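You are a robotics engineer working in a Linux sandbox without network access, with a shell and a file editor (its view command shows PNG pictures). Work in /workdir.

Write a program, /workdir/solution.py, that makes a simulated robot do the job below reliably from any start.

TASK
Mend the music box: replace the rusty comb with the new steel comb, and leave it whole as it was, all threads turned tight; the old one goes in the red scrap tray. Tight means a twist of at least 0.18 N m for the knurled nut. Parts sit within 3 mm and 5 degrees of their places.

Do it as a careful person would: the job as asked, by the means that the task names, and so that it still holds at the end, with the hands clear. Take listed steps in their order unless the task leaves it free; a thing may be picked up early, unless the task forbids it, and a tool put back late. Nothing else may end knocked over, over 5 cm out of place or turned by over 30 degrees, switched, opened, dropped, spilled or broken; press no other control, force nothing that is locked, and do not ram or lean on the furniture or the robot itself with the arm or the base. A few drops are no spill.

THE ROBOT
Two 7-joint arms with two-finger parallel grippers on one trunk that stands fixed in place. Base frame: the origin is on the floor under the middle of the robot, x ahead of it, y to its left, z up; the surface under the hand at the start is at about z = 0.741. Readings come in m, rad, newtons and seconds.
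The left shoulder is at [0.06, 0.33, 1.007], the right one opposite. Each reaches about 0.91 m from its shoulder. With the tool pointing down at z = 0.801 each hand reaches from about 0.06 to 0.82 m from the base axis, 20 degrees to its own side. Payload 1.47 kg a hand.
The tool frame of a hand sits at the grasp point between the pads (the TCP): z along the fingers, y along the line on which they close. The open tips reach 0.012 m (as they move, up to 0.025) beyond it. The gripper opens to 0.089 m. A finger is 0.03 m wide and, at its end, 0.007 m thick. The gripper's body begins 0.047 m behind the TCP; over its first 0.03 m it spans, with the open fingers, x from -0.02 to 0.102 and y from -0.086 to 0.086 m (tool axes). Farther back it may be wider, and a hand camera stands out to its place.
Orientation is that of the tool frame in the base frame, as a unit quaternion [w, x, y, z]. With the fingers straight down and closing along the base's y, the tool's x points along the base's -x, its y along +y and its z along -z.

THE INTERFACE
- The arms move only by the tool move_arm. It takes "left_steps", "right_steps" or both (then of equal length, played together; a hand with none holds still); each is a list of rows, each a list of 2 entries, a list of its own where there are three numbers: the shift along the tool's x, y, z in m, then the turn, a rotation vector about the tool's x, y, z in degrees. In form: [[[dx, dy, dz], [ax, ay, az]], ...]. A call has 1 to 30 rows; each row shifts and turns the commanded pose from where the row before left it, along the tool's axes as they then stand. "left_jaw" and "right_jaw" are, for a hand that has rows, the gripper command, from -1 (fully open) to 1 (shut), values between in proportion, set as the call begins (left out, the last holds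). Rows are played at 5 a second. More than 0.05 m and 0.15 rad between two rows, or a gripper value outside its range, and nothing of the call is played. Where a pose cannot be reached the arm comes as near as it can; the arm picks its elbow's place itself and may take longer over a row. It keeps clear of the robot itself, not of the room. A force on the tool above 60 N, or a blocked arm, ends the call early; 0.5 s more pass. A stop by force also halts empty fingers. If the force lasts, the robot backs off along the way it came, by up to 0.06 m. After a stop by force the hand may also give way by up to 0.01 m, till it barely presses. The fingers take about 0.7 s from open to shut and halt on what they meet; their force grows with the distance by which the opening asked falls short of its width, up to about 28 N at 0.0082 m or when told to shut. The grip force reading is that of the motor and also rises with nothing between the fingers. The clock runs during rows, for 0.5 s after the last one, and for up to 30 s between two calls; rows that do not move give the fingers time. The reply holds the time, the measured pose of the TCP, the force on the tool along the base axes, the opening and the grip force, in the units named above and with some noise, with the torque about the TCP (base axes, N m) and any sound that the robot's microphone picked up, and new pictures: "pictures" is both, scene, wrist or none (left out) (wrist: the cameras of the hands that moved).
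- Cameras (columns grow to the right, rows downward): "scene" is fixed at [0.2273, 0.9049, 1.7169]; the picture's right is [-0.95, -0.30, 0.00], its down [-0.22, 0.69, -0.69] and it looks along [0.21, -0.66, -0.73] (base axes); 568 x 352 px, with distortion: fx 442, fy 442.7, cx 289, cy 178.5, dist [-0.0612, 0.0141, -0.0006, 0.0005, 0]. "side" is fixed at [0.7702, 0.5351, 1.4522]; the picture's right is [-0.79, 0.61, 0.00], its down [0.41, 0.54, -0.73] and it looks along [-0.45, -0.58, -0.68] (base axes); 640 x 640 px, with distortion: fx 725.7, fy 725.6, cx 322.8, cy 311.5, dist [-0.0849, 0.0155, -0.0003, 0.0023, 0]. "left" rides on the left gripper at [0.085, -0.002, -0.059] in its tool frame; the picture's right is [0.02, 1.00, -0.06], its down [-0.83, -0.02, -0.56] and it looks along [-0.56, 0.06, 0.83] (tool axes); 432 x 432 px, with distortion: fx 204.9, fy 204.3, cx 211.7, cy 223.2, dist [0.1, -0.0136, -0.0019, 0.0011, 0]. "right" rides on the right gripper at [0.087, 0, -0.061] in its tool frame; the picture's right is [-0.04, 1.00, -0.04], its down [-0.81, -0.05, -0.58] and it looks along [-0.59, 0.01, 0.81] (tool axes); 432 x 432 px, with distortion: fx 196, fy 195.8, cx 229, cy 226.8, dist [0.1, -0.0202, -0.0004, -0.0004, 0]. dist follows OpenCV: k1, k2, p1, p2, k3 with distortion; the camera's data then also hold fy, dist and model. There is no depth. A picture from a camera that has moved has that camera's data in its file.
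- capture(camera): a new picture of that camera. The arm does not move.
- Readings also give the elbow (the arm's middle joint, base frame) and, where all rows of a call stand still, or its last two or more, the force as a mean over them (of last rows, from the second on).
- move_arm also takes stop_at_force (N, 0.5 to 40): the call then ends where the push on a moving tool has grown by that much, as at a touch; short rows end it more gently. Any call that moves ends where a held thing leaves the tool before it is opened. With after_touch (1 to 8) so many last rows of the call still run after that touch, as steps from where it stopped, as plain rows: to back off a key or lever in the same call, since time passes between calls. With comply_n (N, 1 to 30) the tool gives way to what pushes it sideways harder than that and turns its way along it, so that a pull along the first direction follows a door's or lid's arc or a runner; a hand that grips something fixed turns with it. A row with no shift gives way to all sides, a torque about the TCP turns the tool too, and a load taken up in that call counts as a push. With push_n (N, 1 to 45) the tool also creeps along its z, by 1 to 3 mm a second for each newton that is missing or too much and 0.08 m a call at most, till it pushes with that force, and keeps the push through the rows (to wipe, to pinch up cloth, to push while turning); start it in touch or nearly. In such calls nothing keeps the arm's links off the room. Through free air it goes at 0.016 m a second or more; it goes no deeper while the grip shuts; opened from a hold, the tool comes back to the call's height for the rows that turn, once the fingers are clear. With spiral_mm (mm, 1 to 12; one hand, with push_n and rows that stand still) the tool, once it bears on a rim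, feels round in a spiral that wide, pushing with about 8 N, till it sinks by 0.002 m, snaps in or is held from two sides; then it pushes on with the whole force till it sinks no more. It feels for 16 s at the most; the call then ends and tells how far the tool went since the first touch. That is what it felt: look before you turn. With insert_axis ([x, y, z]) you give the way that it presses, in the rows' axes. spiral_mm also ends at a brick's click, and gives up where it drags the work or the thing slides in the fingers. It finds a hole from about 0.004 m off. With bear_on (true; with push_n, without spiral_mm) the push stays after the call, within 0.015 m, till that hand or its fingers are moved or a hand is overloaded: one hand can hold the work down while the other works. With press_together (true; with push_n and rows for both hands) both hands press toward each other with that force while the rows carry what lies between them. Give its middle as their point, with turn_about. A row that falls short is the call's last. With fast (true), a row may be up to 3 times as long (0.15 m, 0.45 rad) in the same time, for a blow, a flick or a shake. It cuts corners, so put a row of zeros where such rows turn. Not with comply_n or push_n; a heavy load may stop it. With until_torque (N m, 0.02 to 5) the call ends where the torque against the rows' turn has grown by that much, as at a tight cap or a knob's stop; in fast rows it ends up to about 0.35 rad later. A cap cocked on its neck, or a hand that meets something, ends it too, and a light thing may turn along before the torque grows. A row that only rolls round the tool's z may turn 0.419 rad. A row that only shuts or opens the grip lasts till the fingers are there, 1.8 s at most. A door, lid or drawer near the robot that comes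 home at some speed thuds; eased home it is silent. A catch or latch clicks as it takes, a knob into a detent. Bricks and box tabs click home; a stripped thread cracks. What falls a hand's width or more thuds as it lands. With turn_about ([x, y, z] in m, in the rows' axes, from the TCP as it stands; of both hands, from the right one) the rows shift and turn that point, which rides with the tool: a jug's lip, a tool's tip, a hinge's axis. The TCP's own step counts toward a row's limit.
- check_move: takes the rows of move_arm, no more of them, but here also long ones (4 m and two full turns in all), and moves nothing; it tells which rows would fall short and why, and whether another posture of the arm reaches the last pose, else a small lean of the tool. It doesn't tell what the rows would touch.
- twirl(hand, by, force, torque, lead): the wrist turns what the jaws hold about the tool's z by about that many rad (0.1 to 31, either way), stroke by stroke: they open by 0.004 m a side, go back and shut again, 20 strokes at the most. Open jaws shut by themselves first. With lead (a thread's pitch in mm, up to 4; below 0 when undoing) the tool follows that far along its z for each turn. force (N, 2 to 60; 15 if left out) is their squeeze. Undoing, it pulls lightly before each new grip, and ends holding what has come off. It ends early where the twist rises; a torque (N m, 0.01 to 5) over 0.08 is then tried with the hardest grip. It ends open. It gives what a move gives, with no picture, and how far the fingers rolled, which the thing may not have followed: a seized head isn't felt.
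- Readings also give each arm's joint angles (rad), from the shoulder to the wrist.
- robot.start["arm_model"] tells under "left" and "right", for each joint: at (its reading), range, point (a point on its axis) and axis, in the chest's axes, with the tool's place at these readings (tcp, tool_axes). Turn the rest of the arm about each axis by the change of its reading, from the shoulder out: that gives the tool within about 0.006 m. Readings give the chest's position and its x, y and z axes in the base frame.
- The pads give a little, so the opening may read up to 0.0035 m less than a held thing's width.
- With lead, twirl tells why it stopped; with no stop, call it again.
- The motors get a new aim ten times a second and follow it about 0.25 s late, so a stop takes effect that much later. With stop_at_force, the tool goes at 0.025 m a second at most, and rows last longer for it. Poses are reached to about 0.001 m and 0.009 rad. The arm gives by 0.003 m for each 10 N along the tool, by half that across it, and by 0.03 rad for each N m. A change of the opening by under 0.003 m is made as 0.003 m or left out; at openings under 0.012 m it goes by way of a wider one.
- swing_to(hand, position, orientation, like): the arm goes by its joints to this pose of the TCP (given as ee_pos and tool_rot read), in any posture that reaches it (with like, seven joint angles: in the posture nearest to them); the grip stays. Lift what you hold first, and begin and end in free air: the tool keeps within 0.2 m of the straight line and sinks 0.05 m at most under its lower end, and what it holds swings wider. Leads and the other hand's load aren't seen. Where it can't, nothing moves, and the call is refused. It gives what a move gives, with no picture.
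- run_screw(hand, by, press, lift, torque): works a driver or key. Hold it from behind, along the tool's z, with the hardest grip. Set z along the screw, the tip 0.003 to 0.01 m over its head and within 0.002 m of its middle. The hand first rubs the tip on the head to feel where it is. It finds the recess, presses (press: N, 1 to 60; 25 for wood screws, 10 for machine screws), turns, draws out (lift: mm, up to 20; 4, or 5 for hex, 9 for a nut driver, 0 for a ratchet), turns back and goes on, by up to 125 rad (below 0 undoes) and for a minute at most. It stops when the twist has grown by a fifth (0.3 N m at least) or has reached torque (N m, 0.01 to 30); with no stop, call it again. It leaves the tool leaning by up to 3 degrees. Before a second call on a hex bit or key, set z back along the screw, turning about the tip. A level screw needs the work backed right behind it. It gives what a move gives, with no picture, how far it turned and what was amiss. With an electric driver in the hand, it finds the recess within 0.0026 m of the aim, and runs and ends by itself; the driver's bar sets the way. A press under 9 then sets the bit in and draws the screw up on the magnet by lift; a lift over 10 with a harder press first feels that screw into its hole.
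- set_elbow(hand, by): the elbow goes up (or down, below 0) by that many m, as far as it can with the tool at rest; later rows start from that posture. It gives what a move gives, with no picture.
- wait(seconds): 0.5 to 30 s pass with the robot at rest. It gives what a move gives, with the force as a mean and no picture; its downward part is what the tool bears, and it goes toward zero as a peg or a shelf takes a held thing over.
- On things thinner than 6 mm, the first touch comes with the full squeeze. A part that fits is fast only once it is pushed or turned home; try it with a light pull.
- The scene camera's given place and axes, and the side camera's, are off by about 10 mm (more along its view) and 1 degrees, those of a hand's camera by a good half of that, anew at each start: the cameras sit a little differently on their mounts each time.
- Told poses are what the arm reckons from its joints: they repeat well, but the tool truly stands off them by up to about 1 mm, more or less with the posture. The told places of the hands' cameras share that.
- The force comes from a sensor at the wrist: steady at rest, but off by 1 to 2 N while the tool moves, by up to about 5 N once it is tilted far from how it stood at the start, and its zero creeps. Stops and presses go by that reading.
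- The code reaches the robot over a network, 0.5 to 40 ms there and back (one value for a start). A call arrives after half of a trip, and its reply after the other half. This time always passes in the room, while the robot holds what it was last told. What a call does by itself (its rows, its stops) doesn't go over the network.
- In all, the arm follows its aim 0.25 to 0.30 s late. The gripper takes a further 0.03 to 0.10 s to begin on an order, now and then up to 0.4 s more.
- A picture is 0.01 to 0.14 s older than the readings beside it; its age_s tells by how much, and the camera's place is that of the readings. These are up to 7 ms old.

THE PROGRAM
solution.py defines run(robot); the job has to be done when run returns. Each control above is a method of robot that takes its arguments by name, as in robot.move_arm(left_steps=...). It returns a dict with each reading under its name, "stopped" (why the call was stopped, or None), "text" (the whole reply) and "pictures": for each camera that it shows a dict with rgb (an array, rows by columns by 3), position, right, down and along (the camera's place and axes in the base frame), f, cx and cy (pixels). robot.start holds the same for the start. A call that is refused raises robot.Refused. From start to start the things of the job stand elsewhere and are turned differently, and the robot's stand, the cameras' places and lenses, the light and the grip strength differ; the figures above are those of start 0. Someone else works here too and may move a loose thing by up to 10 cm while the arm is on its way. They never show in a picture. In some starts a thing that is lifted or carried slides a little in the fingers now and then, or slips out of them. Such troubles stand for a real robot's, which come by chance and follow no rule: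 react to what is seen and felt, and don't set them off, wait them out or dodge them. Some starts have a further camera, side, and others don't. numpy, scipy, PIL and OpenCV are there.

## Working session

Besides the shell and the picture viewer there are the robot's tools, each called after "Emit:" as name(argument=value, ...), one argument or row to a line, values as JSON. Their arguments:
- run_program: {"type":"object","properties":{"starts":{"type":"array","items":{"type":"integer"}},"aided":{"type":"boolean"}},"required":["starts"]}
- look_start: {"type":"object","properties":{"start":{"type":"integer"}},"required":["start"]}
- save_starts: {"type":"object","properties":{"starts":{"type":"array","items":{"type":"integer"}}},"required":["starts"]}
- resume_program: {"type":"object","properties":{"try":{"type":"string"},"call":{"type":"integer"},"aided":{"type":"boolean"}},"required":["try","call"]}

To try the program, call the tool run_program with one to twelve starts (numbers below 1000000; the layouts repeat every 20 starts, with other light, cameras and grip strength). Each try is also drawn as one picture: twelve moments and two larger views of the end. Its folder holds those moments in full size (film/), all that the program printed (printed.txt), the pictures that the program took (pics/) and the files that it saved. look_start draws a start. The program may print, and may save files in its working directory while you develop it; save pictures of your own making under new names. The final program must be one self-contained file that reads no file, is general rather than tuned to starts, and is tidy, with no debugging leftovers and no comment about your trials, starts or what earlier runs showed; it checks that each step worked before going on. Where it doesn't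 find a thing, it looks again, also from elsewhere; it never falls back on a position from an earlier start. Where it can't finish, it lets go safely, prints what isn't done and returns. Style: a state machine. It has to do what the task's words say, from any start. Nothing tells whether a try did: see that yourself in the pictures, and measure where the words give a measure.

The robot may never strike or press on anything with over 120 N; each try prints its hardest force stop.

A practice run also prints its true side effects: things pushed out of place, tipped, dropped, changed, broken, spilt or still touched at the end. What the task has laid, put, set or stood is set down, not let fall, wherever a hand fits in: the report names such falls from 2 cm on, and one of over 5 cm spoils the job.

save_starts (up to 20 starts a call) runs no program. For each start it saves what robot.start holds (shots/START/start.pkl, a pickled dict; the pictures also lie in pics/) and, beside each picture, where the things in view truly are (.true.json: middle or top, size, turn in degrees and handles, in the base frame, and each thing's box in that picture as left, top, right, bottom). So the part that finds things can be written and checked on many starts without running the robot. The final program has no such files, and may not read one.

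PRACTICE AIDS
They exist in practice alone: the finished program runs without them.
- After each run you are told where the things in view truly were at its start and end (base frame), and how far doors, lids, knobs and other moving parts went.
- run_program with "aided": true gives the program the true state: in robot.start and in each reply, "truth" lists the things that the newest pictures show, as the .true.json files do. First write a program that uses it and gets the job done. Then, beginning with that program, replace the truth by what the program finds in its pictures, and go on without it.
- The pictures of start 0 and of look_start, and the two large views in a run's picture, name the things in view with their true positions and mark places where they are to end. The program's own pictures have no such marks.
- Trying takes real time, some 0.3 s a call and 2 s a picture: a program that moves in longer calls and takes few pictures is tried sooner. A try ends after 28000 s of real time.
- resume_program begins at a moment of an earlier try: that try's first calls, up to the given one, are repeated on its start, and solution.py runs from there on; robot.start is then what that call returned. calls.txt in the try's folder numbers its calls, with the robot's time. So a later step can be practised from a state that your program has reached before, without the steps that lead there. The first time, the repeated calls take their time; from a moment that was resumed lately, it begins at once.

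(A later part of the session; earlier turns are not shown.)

```bash
cd /workdir && ls && wc -l src/*.py && cat src/a_geom.py src/b_vision.py
```

```text
__pycache__
ba0.py
build.py
cal.pkl
cal2.pkl
dev0.py
dev_solution.py
devwrap.py
drop_data.py
ed.py
geo0.py
geo1.py
lv.py
mont.py
pics
prog.py
runs
shots
solution.py
src
start0
t1.py
t10.py
t2.py
t3.py
t3b.py
t4.py
t5.py
t6.py
t7.py
t8.py
t9.py
t_common.py
v
v1_prog.py
vis0.py
vw.py
  166 src/a_geom.py
  311 src/b_vision.py
  168 src/c_arm.py
  171 src/d_world.py
  662 src/e_job.py
 1478 total
"""Mends the music box: nuts, clamp bar and rusty comb off, steel comb, bar and nuts on.

The hand cameras find the things and are calibrated on the box itself. Every part goes
through the same states (locate, grasp, carry, place, verify), and a part that is lost or
has been moved is searched for and taken up again.
"""
import re

import cv2
import numpy as np
from scipy import fft
from scipy.optimize import least_squares
from scipy.spatial.transform import Rotation

UP = np.array([0.0, 0.0, 1.0])
TABLE_GUESS = 0.741


# ---------------------------------------------------------------- geometry

def turn(vector):
    return cv2.Rodrigues(np.asarray(vector, float))[0]


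def wrap(angle):
    return (angle + np.pi) % (2 * np.pi) - np.pi


def heading(angle):
    return np.array([np.cos(angle), np.sin(angle), 0.0])


def norm(vectors):
    return np.linalg.norm(vectors, axis=-1)


def unit(vectors):
    return vectors / (norm(vectors)[..., None] + 1e-12)


class Pose:
    """A place and an orientation; calling it maps points from its frame to the outer one."""

    def __init__(self, p=(0.0, 0.0, 0.0), R=np.eye(3)):
        self.p, self.R = np.array(p, float), R

    @classmethod
    def level(cls, p, yaw):
        return cls(p, turn(UP * yaw))

    def __call__(self, points):
        return np.asarray(points) @ self.R.T + self.p

    def __matmul__(self, inner):
        return Pose(self(inner.p), self.R @ inner.R)

    def inside(self, points):
        return (np.asarray(points) - self.p) @ self.R

    def inverse(self):
        return Pose(-self.p @ self.R, self.R.T)

    def shifted(self, by):
        return Pose(self.p + by, self.R)

    def nudged(self, step):
        """Shifted by step[:3] and turned by step[3:], both in the outer frame."""
        return Pose(self.p + step[:3], turn(step[3:6]) @ self.R)

    @property
    def yaw(self):
        return np.arctan2(-self.R[0, 1], self.R[1, 1])

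    @property
    def tilt(self):
        return np.arccos(np.clip(self.R[2, 2], -1, 1))


def blocks(*spans):
    """Boxes given as (x0, x1, y0, y1, z0, z1), as an array of low and high corners."""
    return np.array(spans, float).reshape(-1, 3, 2).transpose(0, 2, 1)


def corners(block):
    return np.array([[x, y, z] for x in block[:, 0] for y in block[:, 1] for z in block[:, 2]])


def skin(solid, spacing=0.006):
    """Points on the top and bottom faces of the blocks."""
    points = []
    for low, high in solid:
        counts = np.ceil((high - low)[:2] / spacing).astype(int) + 1
        spans = [np.linspace(low[k], high[k], counts[k]) for k in (0, 1)] + [[low[2], high[2]]]
        points.append(np.stack(np.meshgrid(*spans), -1).reshape(-1, 3))
    return np.concatenate(points)


def gap(pose, solid, points):
    """The distance of each point from the blocks of a solid."""
    local = pose.inside(points)[..., None, :]
    return norm(np.maximum(np.maximum(solid[:, 0] - local, local - solid[:, 1]), 0)).min(-1)


def hidden(eye, points, pose, solid):
    """Which points the solid hides from the eye."""
    start, rays = pose.inside(eye), (points - eye) @ pose.R
    reach = 1 - 0.002 / norm(rays)
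    rays = np.where(np.abs(rays) < 1e-9, 1e-9, rays)
    covered = np.zeros(rays.shape[:-1], bool)
    for low, high in solid:
        a, b = (low - start) / rays, (high - start) / rays
        enter, leave = np.minimum(a, b).max(-1), np.maximum(a, b).min(-1)
        covered |= (enter < leave) & (enter < reach) & (leave > 0)
    return covered


# ---------------------------------------------------------------- shapes
# Metres, for a box of nominal size; box and parts share one scale, measured at the start.
# The box's frame is on the table midway between the studs, x toward the cylinder.
# A part's frame is at the middle of its underside (the comb's: of its spine), y along it.

STUD_Y, STUD_TIP, PLATE_TOP, BOX_MIDDLE = 0.034, 0.087, 0.0333, 0.031
COMB_SEAT, BAR_SEAT, NUT_SEAT, NUT_TOP = 0.053, 0.065, 0.074, 0.090
PLATE = (-0.0278, 0.0888, -0.113, 0.113)
BOX_SOLID = blocks((-0.044, 0.106, -0.13, 0.13, 0, PLATE_TOP),
                   (-0.011, 0.011, -0.053, 0.053, PLATE_TOP, 0.053),
                   (0.042, 0.084, -0.08, 0.113, PLATE_TOP, 0.077),
                   (0.05, 0.075, -0.116, -0.08, PLATE_TOP, 0.087),
                   (-0.003, 0.003, STUD_Y - 0.003, STUD_Y + 0.003, 0.053, STUD_TIP),
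                   (-0.003, 0.003, -STUD_Y - 0.003, -STUD_Y + 0.003, 0.053, STUD_TIP))
TRAY_HALF, TRAY_RIM, TRAY_FLOOR = np.array([0.055, 0.08]), 0.021, 0.004
FINGER_TIP = 0.0247


def hand_solid(opening):
    """Fingers, links, knuckles, palm, wrist and camera, in the tool frame."""
    half = opening / 2
    tip = np.interp(opening, [0.03, 0.045, 0.067, 0.089], [FINGER_TIP, 0.0232, 0.0195, 0.012])
    sides = [(-0.015, 0.015, half, half + 0.008, tip - 0.02, tip),
             (-0.016, 0.016, half, half + 0.014, tip - 0.04, tip - 0.02),
             (-0.018, 0.018, half, half + 0.026, tip - 0.06, tip - 0.04),
             (-0.02, 0.02, half, half + 0.042, -0.1, tip - 0.06)]
    mirrored = [(x0, x1, -y1, -y0, z0, z1) for x0, x1, y0, y1, z0, z1 in sides]
    return blocks(*sides, *mirrored, (-0.02, 0.02, -0.05, 0.05, -0.08, -0.047),
                  (-0.045, 0.045, -0.058, 0.058, -0.3, -0.077),
                  (0.062, 0.108, -0.025, 0.025, -0.11, -0.046))


def rectangle(x0, x1, y0, y1, z, spacing=0.004):
    """An outline: rows of a point and its outward normal."""
    rows = []
    for a, b in (((x0, y0), (x1, y0)), ((x1, y0), (x1, y1)), ((x1, y1), (x0, y1)), ((x0, y1), (x0, y0))):
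        a, b = np.array([*a, z]), np.array([*b, z])
        count = int(norm(b - a) / spacing)
        normal = np.cross(unit(b - a), UP)
        rows += [np.r_[a + (b - a) * (k + 0.5) / count, normal] for k in range(count)]
    return np.array(rows)


def circle(x, y, z, radius, count):
    normals = np.array([heading(2 * np.pi * k / count) for k in range(count)])
    return np.hstack([[x, y, z] + radius * normals, normals])


def scaled(outline, scale):
    return np.hstack([outline[:, :3] * scale, outline[:, 3:]])


# ---------------------------------------------------------------- vision

PLAIN_MOUNT = np.array([0, 0, 0, 0, 0, 0, 0.005])


def goldness(rgb):
    return np.sqrt(np.maximum(rgb[..., 1] - 0.5 * rgb[..., 2], 0) + 20) / 4


def redness(rgb):
    return np.sqrt(np.maximum(rgb[..., 0] - 1.4 * rgb[..., 1], 0) + 10) / 4


def greyness(rgb):
    return np.log((rgb[..., 2] + 12) / (rgb[..., 0] + 12))


class View:
    """A picture of a hand camera.

    mount corrects the camera's told data (shift, turn, focal length); its views share it.
    """

    def __init__(self, picture, mount, tool, opening):
        self.image = picture["rgb"].astype(np.float32)
        self.focal = np.array([picture["f"], picture.get("fy", picture["f"])])
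        self.centre = np.array([picture["cx"], picture["cy"]])
        self.dist = picture.get("dist", np.zeros(5))
        left, _, right = np.linalg.svd(np.array([picture[k] for k in ("right", "down", "along")]).T)
        self.told = Pose(picture["position"], left @ right)
        self.mount, self.tool = mount, tool
        self.fingers = hand_solid(opening)[:-1]
        self.fields = {}

    def camera(self, mount=None):
        mount = self.mount if mount is None else mount
        return self.told @ Pose(mount[:3], turn(mount[3:6]))

    def project(self, points, mount=None):
        mount = self.mount if mount is None else mount
        local = self.camera(mount).inside(points)
        x, y = (local[..., k] / np.maximum(local[..., 2], 1e-3) for k in (0, 1))
        k1, k2, p1, p2, k3 = self.dist
        r2 = np.minimum(x * x + y * y, 3.0)
        radial = 1 + r2 * (k1 + r2 * (k2 + r2 * k3))
        bent = [x * radial + 2 * p1 * x * y + p2 * (r2 + 2 * x * x),
                y * radial + 2 * p2 * x * y + p1 * (r2 + 2 * y * y)]
        return np.stack(bent, -1) * self.focal * (1 + mount[6]) + self.centre

    def sample(self, pixels):
        pixels = pixels.astype(np.float32)
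        return cv2.remap(self.image, pixels[..., 0], pixels[..., 1], cv2.INTER_LINEAR,
                         borderMode=cv2.BORDER_REPLICATE)

    def sees(self, points, solids=()):
        pixels, eye = self.project(points), self.camera().p
        seen = ((pixels > 4) & (pixels < np.array(self.image.shape[1::-1]) - 5)).all(-1)
        for pose, solid in [(self.tool, self.fingers), *solids]:
            seen &= ~hidden(eye, points, pose, solid)
        return seen

    def edges_at(self, pixels, channel):
        if channel not in self.fields:
            self.fields[channel] = edge_field(self.image, channel)
        columns, rows = np.rint(pixels).astype(int).T
        return self.fields[channel][rows, columns]

    def flatten(self, grid, solids=()):
        """The picture laid on a grid of points, and where on it the picture is valid."""
        coarse = self.sees(grid[::3, ::3], solids).astype(np.uint8)
        coarse = cv2.erode(coarse, np.ones((3, 3), np.uint8))
        valid = np.repeat(np.repeat(coarse, 3, 0), 3, 1)[:grid.shape[0], :grid.shape[1]]
        return self.sample(self.project(grid)), valid > 0


def level_grid(centre, half, cell):
    x, y = (np.arange(-round(h / cell), round(h / cell) + 1) * cell for h in np.broadcast_to(half, 2))
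    return centre + np.stack(np.meshgrid(x, y, [0.0], indexing="ij"), -1)[:, :, 0]


def edge_field(rgb, channel):
    """Edges as complex numbers of at most unit length.

    With a channel they point the way in which it falls. Without one any change of colour
    counts, and the angle is doubled so that the sense of the change doesn't matter.
    """
    layers = channel(rgb)[..., None] if channel else np.log(rgb + 20)
    layers = np.atleast_3d(cv2.GaussianBlur(layers, (0, 0), 0.9))
    slope = np.gradient(layers, axis=0) + 1j * np.gradient(layers, axis=1)
    if channel:
        return -slope[..., 0] / (np.abs(slope[..., 0]) + 0.04)
    return (slope ** 2).sum(-1) / ((np.abs(slope) ** 2).sum(-1) + 0.03 ** 2)


def search(views, outlines, grid, yaws, channel=None, solids=(), allowed=True):
    """Slides level outlines over a grid; gives the best score there is for each cell,
    with the yaw and the outline's number that reached it."""
    cell = grid[1, 0, 0] - grid[0, 0, 0]
    field, cover = 0, 0
    for view in views:
        rgb, valid = view.flatten(grid, solids)
        weight = valid / norm(grid - view.camera().p) ** 4
        field, cover = field + edge_field(rgb, channel) * weight, cover + weight
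    field = field / (cover + 1e-9)
    margin = int(max(norm(outline[:, :2]).max() for outline in outlines) / cell) + 2
    shape = [fft.next_fast_len(n + margin) for n in field.shape]
    spectrum = fft.fft2(field.astype(np.complex64), shape)
    best = np.full(field.shape + (3,), -1.0)
    for number, outline in enumerate(outlines):
        for yaw in yaws:
            spin = np.exp(1j * yaw)
            places = (outline[:, 0] + 1j * outline[:, 1]) * spin / cell
            normals = ((outline[:, 3] + 1j * outline[:, 4]) * spin) ** (1 if channel else 2)
            stamp = np.zeros(shape, np.complex64)
            np.add.at(stamp, (np.rint(places.real).astype(int), np.rint(places.imag).astype(int)), normals)
            score = fft.ifft2(spectrum * fft.fft2(stamp).conj()).real / len(outline)
            score = score[:field.shape[0], :field.shape[1]]
            better = (score > best[..., 0]) & allowed
            best[better, 0], best[better, 1:] = score[better], (yaw, number)
    return best


def peaks(best, grid, count, apart):
    """The highest scores of a search, as (score, pose, outline number)."""
    scores, found = best[..., 0].copy(), []
    for _ in range(count):
        at = np.unravel_index(scores.argmax(), scores.shape)
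        found.append((scores[at], Pose.level(grid[at], best[at][1]), int(best[at][2])))
        scores[norm(grid - grid[at]) < apart] = -1
    return found


def across_edges(view, pose, outline):
    """An outline's pixels, its outward normals in the picture, and pixels per metre along them."""
    points, outward = pose(outline[:, :3]), outline[:, 3:] @ pose.R.T
    pixels = view.project(points)
    along = unit(view.project(points + 0.001 * np.cross(pose.R[:, 2], outward)) - pixels)
    across = along[:, ::-1] * [1, -1]
    gain = ((view.project(points + 0.001 * outward) - pixels) * across).sum(-1) * 1000
    return pixels, across * np.where(gain < 0, -1, 1)[:, None], np.abs(gain)


def find_edges(view, pose, outline, reach, channel):
    """Looks across an outline, up to reach metres, for the picture's edges.

    Gives the outline's points that have one, its pixels and the picture's normals there.
    """
    if not len(outline):
        return np.zeros((0, 3)), np.zeros((0, 2)), np.zeros((0, 2))
    pixels, across, gain = across_edges(view, pose, outline)
    span = np.maximum(gain * reach, 1.5)
    steps = np.arange(-np.ceil(span.max()) - 3, np.ceil(span.max()) + 3.1, 0.5)
    line = pixels[:, None] + steps[:, None] * across[:, None]
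    rgb = sum(view.sample(line + k * across[:, None, ::-1] * [1, -1]) for k in (-1, 0, 1)) / 3
    if channel:
        slope = -np.gradient(cv2.GaussianBlur(channel(rgb), (7, 1), 1.2), axis=1)
    else:
        slope = norm(np.gradient(cv2.GaussianBlur(np.sqrt(rgb + 10) / 5, (7, 1), 1.2), axis=1))
    crest = (slope >= np.roll(slope, 1, 1)) & (slope > np.roll(slope, -1, 1))
    liking = crest * slope * np.maximum(1 - 0.6 * (steps / span[:, None]) ** 2, 0)
    rows, at = np.arange(len(outline)), liking[:, 1:-1].argmax(1) + 1
    before, top, after = (slope[rows, at + k] for k in (-1, 0, 1))
    offset = steps[at] + 0.25 * np.clip((after - before) / (2 * top - before - after + 1e-9), -1, 1)
    found = liking[rows, at] > 0.012
    return outline[found, :3], (pixels + offset[:, None] * across)[found], across[found]


def find_hole(view, pose, radius, reach):
    """The pixel of the round hole nearest to the pose, in its plane, and how clear it is."""
    cell = radius / 8
    local = level_grid(np.zeros(3), reach + 3 * radius, cell)
    rgb = view.sample(view.project(pose(local)))
    distance = norm(local) / radius
    middle = len(local) // 2
    near = distance[middle - 20:middle + 21, middle - 20:middle + 21]
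    ring, disc = (np.float32(k / k.sum()) for k in ((near > 1.4) & (near < 2.2), near < 0.8))
    log = np.log(rgb + 12)
    face = cv2.filter2D(log, -1, ring)
    grain = np.maximum(cv2.filter2D(log * log, -1, ring) - face ** 2, 0).sum(-1)
    contrast = (cv2.filter2D(log * log, -1, disc) - 2 * cv2.filter2D(log, -1, disc) * face + face ** 2).sum(-1)
    clarity = np.sqrt(np.maximum(contrast, 0)) / (np.sqrt(grain) + 0.05) * (norm(local) <= reach)
    centre = local[np.unravel_index(clarity.argmax(), clarity.shape)]
    for _ in range(4):
        offset = (local - centre) / radius
        distance = norm(offset)
        basis = np.dstack([np.ones_like(distance), offset[..., :2]])
        ring = (distance > 1.4) & (distance < 2.2)
        change = norm(rgb - basis @ np.linalg.lstsq(basis[ring], rgb[ring], rcond=None)[0])
        weight = np.clip(2 * change / (np.median(change[distance < 0.9]) + 1e-6) - 0.5, 0, 1)
        weight = weight * np.clip((1.45 - distance) / 0.2, 0, 1) + 1e-9
        centre = (local * weight[..., None]).sum((0, 1)) / weight.sum()
    return view.project(pose(centre)), clarity.max()


class Shape:
    """How a thing looks from above: its outline, its round holes and the channel it shows in."""

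    def __init__(self, outline, holes=(), bore=0.0, channel=None, edge_weight=0.8):
        self.outline, self.holes = outline, np.array(holes, float).reshape(-1, 3)
        self.bore, self.channel, self.edge_weight = bore, channel, edge_weight


class Sighting:
    """The edges and holes of a shape that one view shows near a pose."""

    def __init__(self, view, shape, pose, reach, solids=()):
        self.view, self.shape = view, shape
        self.outline = shape.outline[view.sees(pose(shape.outline[:, :3]), solids)]
        self.points, self.pixels, self.across = find_edges(view, pose, self.outline, reach, shape.channel)
        self.which = np.flatnonzero(view.sees(pose(shape.holes), solids))
        found = [find_hole(view, Pose(pose(shape.holes[k]), pose.R), shape.bore, reach) for k in self.which]
        self.hole_pixels = np.array([pixel for pixel, _ in found]).reshape(-1, 2)
        self.clarity = np.array([clarity for _, clarity in found])

    def hole_errors(self, pose, mount=None, holes=None):
        holes = self.shape.holes if holes is None else holes
        return self.view.project(pose(holes[self.which]), mount) - self.hole_pixels

    def errors(self, pose, mount=None, stretch=1.0, holes=None):
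        """Weighted pixel errors, flattened for outliers."""
        edges = ((self.view.project(pose(self.points * stretch), mount) - self.pixels) * self.across).sum(-1)
        weights = np.minimum(self.clarity / 3, 1)[:, None] * 5
        return np.r_[soften(edges, 0.6) * self.shape.edge_weight,
                     (soften(self.hole_errors(pose, mount, holes), 0.7) * weights).ravel()]

    def edge_scores(self, pose):
        pixels, across, _ = across_edges(self.view, pose, self.outline)
        normals = (across[:, 1] + 1j * across[:, 0]) ** (1 if self.shape.channel else 2)
        pixels = np.clip(pixels, 0, np.array(self.view.image.shape[1::-1]) - 1)
        return (self.view.edges_at(pixels, self.shape.channel) * normals.conj()).real

    def hole_scores(self, pose):
        return np.clip(self.clarity / 2 - 0.5, 0, 1) * np.clip(2.5 - norm(self.hole_errors(pose)), 0, 1)


def soften(errors, width):
    return np.sign(errors) * width * np.sqrt(np.log1p((errors / width) ** 2))


class Fit:
    """A shape's pose fitted to views.

    slack is how far the pose may be off, in its six freedoms; zero holds a freedom still.
    edges and holes, each from 0 to 1, say how well the pictures bear the pose out.
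    """

    def __init__(self, views, shape, pose, slack, reaches, solids=()):
        slack = np.array(slack, float)
        free = np.diag(slack)[:, slack > 0]
        start, step = pose, np.zeros(free.shape[1])

        def residuals(x):
            at = start.nudged(free @ x)
            return np.concatenate([sighting.errors(at) for sighting in sightings] + [x])

        for reach in reaches:
            sightings = [Sighting(view, shape, pose, reach, solids) for view in views]
            step = least_squares(residuals, step, max_nfev=15, x_scale=0.2).x
            pose = start.nudged(free @ step)
        edges = np.concatenate([sighting.edge_scores(pose) for sighting in sightings])
        holes = np.concatenate([sighting.hole_scores(pose) for sighting in sightings])
        self.pose = pose
        self.edges = edges.sum() / max(len(edges), 0.3 * len(shape.outline))
        self.holes = holes.sum() / max(len(holes), len(shape.holes), 1)


def plate_shape(scale, with_nuts=False):
    bores = [(0, y, NUT_TOP) for y in (STUD_Y, -STUD_Y)] if with_nuts else []
    return Shape(scaled(rectangle(*PLATE, PLATE_TOP), scale), np.array(bores) * scale, 0.003 * scale, goldness)


def box_cover(box, scale):
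    """What stands on the plate and may hide its edges."""
    stack = blocks((-0.013, 0.042, -0.055, 0.055, COMB_SEAT, NUT_SEAT))
    return [(box, np.concatenate([BOX_SOLID[1:], stack]) * scale)]


def calibrate(views, box, scale, first, with_mount, load):
    """Fits the box's pose, and with_mount the camera's mount, to views from all round.

    The first time the nuts are still on: their bores count too, and the box's height and
    scale are fitted. The mount changes in place. Gives the box's pose and scale, and how
    well the edges (in the worst view) and the bores agree.
    """
    mount = views[0].mount
    slack = np.r_[np.array([0.006] * 3 + [0.01] * 3 + [0.005]) * with_mount,
                  0.02, 0.02, 0.02 * first, 0.1, 0.05 * first, 0.0015, 0.0015]
    start = np.r_[PLAIN_MOUNT if with_mount else mount, box.p, box.yaw, scale, 0.0007, 0.0007]
    plate, x = plate_shape(1.0, first), np.zeros(len(slack))

    def unpack(x):
        values = start + slack * x
        bores = plate.holes * values[11] + values[12:12 + len(plate.holes), None] * UP
        return values[:7], Pose.level(values[7:10], values[10]), values[11], bores

    def residuals(x):
        new_mount, new_box, new_scale, bores = unpack(x)
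        errors = [sighting.errors(new_box, new_mount, new_scale / scale, bores) for sighting in sightings]
        return np.concatenate(errors + [x])

    for reach in (0.012, 0.006, 0.004, 0.002, 0.0015):
        mount[:], box, scale, bores = unpack(x)
        shape = Shape(scaled(plate.outline, scale), bores if reach < 0.005 else (), 0.003 * scale, goldness)
        sightings = [Sighting(view, shape, box, reach, box_cover(box, scale) + load(view)) for view in views]
        x = least_squares(residuals, x, max_nfev=20, x_scale=0.2).x
    mount[:], box, scale, bores = unpack(x)
    edges = min(np.r_[sighting.edge_scores(box), 0].mean() for sighting in sightings)
    holes = np.concatenate([sighting.hole_scores(box) for sighting in sightings] + [[0]]).mean()
    return box, scale, edges, holes
```

```bash
cd /workdir && cat src/c_arm.py src/d_world.py
```

```text
# ---------------------------------------------------------------- arms
# An aim is [x, y, z, yaw, pitch, roll] of the tool; with all angles zero it points down.

DOWN = np.diag([-1.0, 1.0, -1.0])
STILL = [[0.0, 0.0, 0.0], [0.0, 0.0, 0.0]]


class Setback(Exception):
    """A step didn't work out; the job looks again and goes on."""


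class GiveUp(Exception):
    """The job can't be finished."""


def tool_pose(aim):
    return Pose(aim[:3], Rotation.from_euler("ZYX", aim[3:]).as_matrix() @ DOWN)


def raised(aim, by):
    return aim + np.r_[UP * by, 0, 0, 0]


def drawn_back(aim, by):
    return aim - np.r_[tool_pose(aim).R[:, 2] * by, 0, 0, 0]


class Arm:
    """One arm. Rows count from the commanded pose, so that pose is kept here as aim."""

    def __init__(self, robot, side):
        self.robot, self.side = robot, side
        self.sign = 1 if side == "left" else -1
        self.shoulder = np.array([0.06, 0.33 * self.sign, 1.007])
        self.mount = PLAIN_MOUNT.copy()
        self.calibrated = False
        self.reply = robot.start
        self.posture = self.read("joint angles")
        self.aim = self.measured()

    def read(self, name):
        return np.array(self.reply[f"{self.side}_{name}"])

    @property
    def tool(self):
        w, x, y, z = self.read("tool_rot")
        return Pose(self.read("ee_pos"), Rotation.from_quat([x, y, z, w]).as_matrix())

    @property
    def opening(self):
        return float(self.read("grip_width"))

    @property
    def stopped(self):
        return self.reply["stopped"] or ""

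    def bearing(self, point):
        """About the forearm's heading at a point, which is the one yaw the wrist can't take."""
        return np.arctan2(point[1] - 0.42 * self.sign, point[0] - 0.08)

    def aim_at(self, tool, twist=np.pi):
        """The aim for a tool pose, its yaw unwrapped around the given twist of the wrist."""
        yaw, pitch, roll = Rotation.from_matrix(tool.R @ DOWN).as_euler("ZYX")
        middle = self.bearing(tool.p) + self.sign * twist
        return np.r_[tool.p, middle + wrap(yaw - middle), pitch, roll]

    def measured(self):
        return self.aim_at(self.tool, self.read("joint angles")[6] + np.pi)

    def twist(self, aim):
        return self.sign * (aim[3] - self.bearing(aim))

    def reaches(self, aim):
        wrist = drawn_back(aim, 0.25)[:3] - self.shoulder
        out = norm(wrist[:2])
        return out > 0.2 and np.hypot(out - 0.076, wrist[2]) < 0.62 and abs(self.twist(aim) - np.pi) < 2.75

    def upright(self, point, yaw):
        """An aim pointing down at a point, as near to the yaw as the wrist allows."""
        twist = np.clip(self.twist(self.aim_at(Pose(point, turn(UP * yaw) @ DOWN))), 0.5, 2 * np.pi - 0.5)
        return np.r_[point, self.bearing(point) + self.sign * twist, 0, 0]

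    def play(self, rows, opening=None, **options):
        if opening is not None:
            options[f"{self.side}_jaw"] = float(np.clip(1 - 2 * opening / 0.089, -1, 1))
        self.reply = self.robot.move_arm(**{f"{self.side}_steps": rows}, **options)

    def pause(self, rows=1, opening=None, **options):
        self.play([STILL] * rows, opening, **options)

    def follow(self, aims, step=0.03, opening=None, stop_at_force=None):
        """Goes through the aims in straight lines. Gives False if it stopped at a touch."""
        path = [self.aim]
        for aim in aims:
            change = aim - path[-1]
            count = int(np.ceil(max(norm(change[:3]) / step, np.abs(change[3:]).sum() / 0.14, 1)))
            path += list(np.linspace(path[-1], aim, count + 1)[1:])
        options = {"stop_at_force": stop_at_force} if stop_at_force else {}
        for first in range(0, len(path) - 1, 30):
            part = path[first:first + 31]
            poses = [tool_pose(aim) for aim in part]
            moves = [a.inverse() @ b for a, b in zip(poses, poses[1:])]
            self.play([[m.p.tolist(), Rotation.from_matrix(m.R).as_rotvec(degrees=True).tolist()]
                       for m in moves], opening, **options)
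            self.aim, opening = part[-1], None
            if self.stopped:
                self.take_up(part)
                if stop_at_force and "force on the tool changed" in self.stopped:
                    return False
                raise Setback(self.stopped)
            if self.astray():
                self.pause(2)
                if self.astray():
                    self.aim = self.measured()
                    raise Setback("the arm fell short of its aim")
        return True

    def astray(self):
        error = self.measured() - self.aim
        return norm(error[:3]) > 0.008 or norm(error[3:]) > 0.04

    def take_up(self, path):
        """After a stop, the commanded pose is where the tool got to on its path."""
        here = self.measured()
        line = np.concatenate([np.linspace(a, b, 40) for a, b in zip(path, path[1:])])
        off = norm((line - here) * [1, 1, 1, 0.2, 0.2, 0.2])
        self.aim = line[off.argmin()] if off.min() < 0.003 else here

    def glide(self, aims, step=0.02, opening=None):
        """Goes through free air, where what error is left shows how the commanded pose has drifted."""
        self.follow(aims, step, opening)
        error = self.measured() - self.aim
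        self.aim = self.aim + 0.6 * error
        return error

    def settle(self, aim):
        for _ in range(3):
            error = self.glide([aim], 0.01)
            if norm(error[:3]) < 0.0008 and norm(error[3:]) < 0.01:
                break

    def feel(self, aim, force, step=0.002):
        """Moves gently toward an aim; gives True if it touched something on the way."""
        return not self.follow([aim], step=step, stop_at_force=force)

    def force(self):
        self.pause(3)
        return self.read("mean force")

    def look(self):
        self.pause(pictures="wrist")
        return View(self.reply["pictures"][self.side], self.mount, self.tool, self.opening)

    def unwind(self):
        """Brings the shoulder back to its first posture, where passing its dead point has wound it up."""
        if np.abs(self.read("joint angles") - self.posture)[[0, 2, 4]].max() > 1.2:
            like = [*self.posture[:6], self.read("joint angles")[6]]
            self.reply = self.robot.swing_to(hand=self.side, position=self.read("ee_pos").tolist(),
                                             orientation=self.read("tool_rot").tolist(), like=list(map(float, like)))
            self.aim = self.measured()

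    def twirl(self, by, **options):
        """Gives how far the fingers rolled."""
        self.reply = self.robot.twirl(hand=self.side, by=by, force=20, **options)
        self.aim = self.measured()
        return abs(self.reply.get("fingers rolled", by))


# ---------------------------------------------------------------- the things

class Part:
    """A loose part: its shape, how it is gripped, its seat on the box and where it is now."""

    def __init__(self, name, metal, scale, solid, outline, holes, bore, grip_height, seat):
        self.name, self.metal = name, metal
        self.solid = solid * scale
        self.shape = Shape(scaled(outline, scale), np.array(holes) * scale, bore * scale, None, 0.5)
        self.width, self.height = 2 * self.solid[0, 1, 0], self.solid[0, 1, 2]
        self.grip_height = grip_height
        self.seat = Pose(np.array(seat) * scale)
        self.round = len(holes) == 1
        self.toothed = len(solid) > 1
        self.pose = None
        self.sure = True
        self.on_studs = self.tight = False

    def looks_right(self, view, pose):
        """Whether the colour at a pose is that of the part's metal; glare may be brass or steel."""
        points = pose(skin(self.solid * [0.7, 0.7, 1], 0.003))
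        points = points[view.sees(points)]
        if not len(points):
            return False
        red, green, blue = np.median(view.sample(view.project(points)[None])[0], 0) + 12
        if green > 245:
            return self.metal != "rust"
        return self.metal == ("brass" if green > 1.42 * blue and red < 1.38 * green else
                              "rust" if red > 1.28 * green else "steel")

    def borne_out(self, fit):
        return fit.edges > (0.3 if self.round else 0.47) and fit.holes > 0.45


def make_nut(name, scale, y):
    return Part(name, "brass", scale, blocks((-0.013, 0.013, -0.013, 0.013, 0, 0.016)),
                circle(0, 0, 0.016, 0.0126, 28), [(0, 0, 0.016)], 0.003, 0.003, (0, y, NUT_SEAT))


def make_bar(scale):
    return Part("clamp bar", "brass", scale, blocks((-0.009, 0.009, -0.052, 0.052, 0, 0.009)),
                rectangle(-0.009, 0.009, -0.052, 0.052, 0.009),
                [(0, STUD_Y, 0.009), (0, -STUD_Y, 0.009)], 0.0035, 0.002, (0, 0, BAR_SEAT))


def make_comb(name, metal, scale):
    teeth = rectangle(0.009, 0.0415, -0.054, 0.054, 0.003)
    outline = np.r_[rectangle(-0.009, 0.009, -0.055, 0.055, 0.012), teeth[teeth[:, 3] > 0.5]]
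    solid = blocks((-0.009, 0.009, -0.055, 0.055, 0, 0.012), (0.009, 0.0415, -0.054, 0.054, 0, 0.003))
    return Part(name, metal, scale, solid, outline, [(0, STUD_Y, 0.012), (0, -STUD_Y, 0.012)], 0.0035, 0.005,
                (0, 0, COMB_SEAT))


class Tray:
    def __init__(self, pose, half):
        self.pose, self.half = pose, half

    @property
    def shape(self):
        x, y = self.half
        return Shape(rectangle(-x, x, -y, y, TRAY_RIM), channel=redness)

    @property
    def solid(self):
        x, y = self.half
        wall = 0.005
        return blocks((-x, wall - x, -y, y, 0, TRAY_RIM), (x - wall, x, -y, y, 0, TRAY_RIM),
                      (-x, x, -y, wall - y, 0, TRAY_RIM), (-x, x, y - wall, y, 0, TRAY_RIM),
                      (-x, x, -y, y, 0, TRAY_FLOOR))

    def holds(self, part):
        points = self.pose.inside(part.pose(np.concatenate([corners(block) for block in part.solid])))
        return (np.abs(points[:, :2]) < self.half).all() and points[:, 2].min() < TRAY_FLOOR + 0.004

    def refit(self, views, solids=()):
        """Fits the rim's place and size, from the outside in; gives how well the pictures bear it out."""
        slack = np.array([0.02, 0.02, 0.2, 0.1, 0.1])
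        self.half = self.half + 0.006

        def unpack(x):
            x = x * slack
            return self.pose.nudged([x[0], x[1], 0, 0, 0, x[2]]), np.r_[1 + x[3:], 1]

        def residuals(x):
            pose, stretch = unpack(x)
            return np.concatenate([sighting.errors(pose, stretch=stretch) for sighting in sightings] + [x])

        for reach in (0.02, 0.01, 0.003):
            sightings = [Sighting(view, self.shape, self.pose, reach, solids) for view in views]
            self.pose, stretch = unpack(least_squares(residuals, np.zeros(5), max_nfev=15, x_scale=0.2).x)
            self.half = self.half * stretch[:2]
        return Fit(views, self.shape, self.pose, [0.001, 0.001, 0, 0, 0, 0], [0.002], solids).edges


class Bench:
    """The table top as the survey shows it: where it is bare, and what stands around."""

    CELL = 0.005

    def __init__(self, views, table, solids):
        self.grid = level_grid(np.array([0.5, 0.0, table]), (0.4, 0.7), self.CELL)
        bare, pale, seen, behind = (np.zeros(self.grid.shape[:2], bool) for _ in range(4))
        for view in views:
            rgb, valid = view.flatten(self.grid, solids)
            behind |= view.flatten(self.grid)[1] & ~valid
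            log = np.log(cv2.medianBlur(rgb.astype(np.uint8), 3) + 12.0)
            colour = np.dstack([log[..., 0] - log[..., 1], log[..., 1] - log[..., 2], 0.2 * log[..., 1]])
            near = valid & (np.abs(self.grid[..., 0] - 0.42) < 0.15) & (np.abs(self.grid[..., 1]) < 0.45)
            bare |= valid & (norm((colour - np.median(colour[near], 0)) * [1, 0.6, 1]) < 0.14)
            red, _, blue = np.moveaxis(log - np.median(log[near], 0), -1, 0)
            pale |= valid & (blue > 0.2) & (blue > red + 0.2)
            seen |= valid
        other = cv2.morphologyEx(np.uint8(~bare & (seen | ~behind)), cv2.MORPH_OPEN, disc(2))
        leaflet, self.leaflet = self.find_leaflet(pale)
        self.beyond = (cv2.morphologyEx(other, cv2.MORPH_OPEN, disc(16)) | leaflet) > 0
        self.room = cv2.distanceTransform(1 - (other | leaflet), cv2.DIST_L2, 3) * self.CELL
        self.inset = cv2.distanceTransform(np.uint8(~self.beyond), cv2.DIST_L2, 3) * self.CELL

    def find_leaflet(self, pale):
        """The large pale thing at the back: its cells, and points on its face, which leans away."""
        back = cv2.morphologyEx(np.uint8(pale & (self.grid[..., 0] > 0.5)), cv2.MORPH_CLOSE, disc(2))
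        count, labels, stats, _ = cv2.connectedComponentsWithStats(back, connectivity=4)
        cells, areas = np.zeros_like(back), stats[1:, cv2.CC_STAT_AREA]
        if count < 2 or areas.max() * self.CELL ** 2 < 0.008:
            return cells, np.zeros((0, 3))
        hull = cv2.convexHull(cv2.findNonZero(np.uint8(labels == areas.argmax() + 1)))
        cv2.fillConvexPoly(cells, hull, 1)
        hull = cv2.approxPolyDP(hull, 3, True)[:, 0]
        ends = self.grid[hull[:, 1], hull[:, 0]]
        sides = np.roll(ends, -1, 0) - ends
        front = (ends + sides / 2)[:, 0] < ends[:, 0].mean()
        foot = (np.abs(sides[:, 1]) * front).argmax()
        points = self.grid[::2, ::2][cells[::2, ::2] > 0]
        along = (points - ends[foot]) @ unit(sides[foot])
        depth = np.abs(np.cross(unit(sides[foot]), points - ends[foot])[:, 2])
        within = (along > along[depth < 0.04].min() - 0.01) & (along < along[depth < 0.04].max() + 0.01)
        return cells, (points + np.minimum(0.015 + 1.5 * depth, 0.3)[:, None] * UP)[within]

    def at(self, layer, points):
        cells = np.rint((np.asarray(points)[..., :2] - self.grid[0, 0, :2]) / self.CELL).astype(int)
        cells = np.clip(cells, 0, np.array(layer.shape) - 1)
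        return layer[cells[..., 0], cells[..., 1]]


def disc(size):
    return cv2.getStructuringElement(cv2.MORPH_ELLIPSE, (size + 1, size + 1))


def find_box(views, centre, half):
    """The box by the edges of its brass plate: pose (or its half turn), scale and score."""
    grid = level_grid(centre + UP * PLATE_TOP, half, 0.003)
    plate = rectangle(*(np.array(PLATE) - [BOX_MIDDLE, BOX_MIDDLE, 0, 0]), 0)
    scales = (0.9, 0.94, 0.98, 1.02, 1.06, 1.1, 1.14)
    best = search(views, [scaled(plate, s) for s in scales], grid, np.radians(np.arange(-90, 90, 3)), goldness)
    score, middle, number = peaks(best, grid, 1, 0.05)[0]
    return middle @ Pose((-BOX_MIDDLE * scales[number], 0, -PLATE_TOP)), scales[number], score


def half_turned(box, scale):
    return box @ Pose.level((2 * BOX_MIDDLE * scale, 0, 0), np.pi)


def find_tray(views, centre, half, solids):
    grid = level_grid(centre + UP * 0.015, half, 0.003)
    halves = [np.array([x, y]) for x in (0.048, 0.056) for y in (0.072, 0.082)]
    outlines = [rectangle(-x, x, -y, y, 0) for x, y in halves]
    best = search(views, outlines, grid, np.radians(np.arange(-90, 90, 4)), redness, solids)
    score, pose, number = peaks(best, grid, 1, 0.05)[0]
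    return Tray(pose.shifted(-UP * 0.015), halves[number]), score
```

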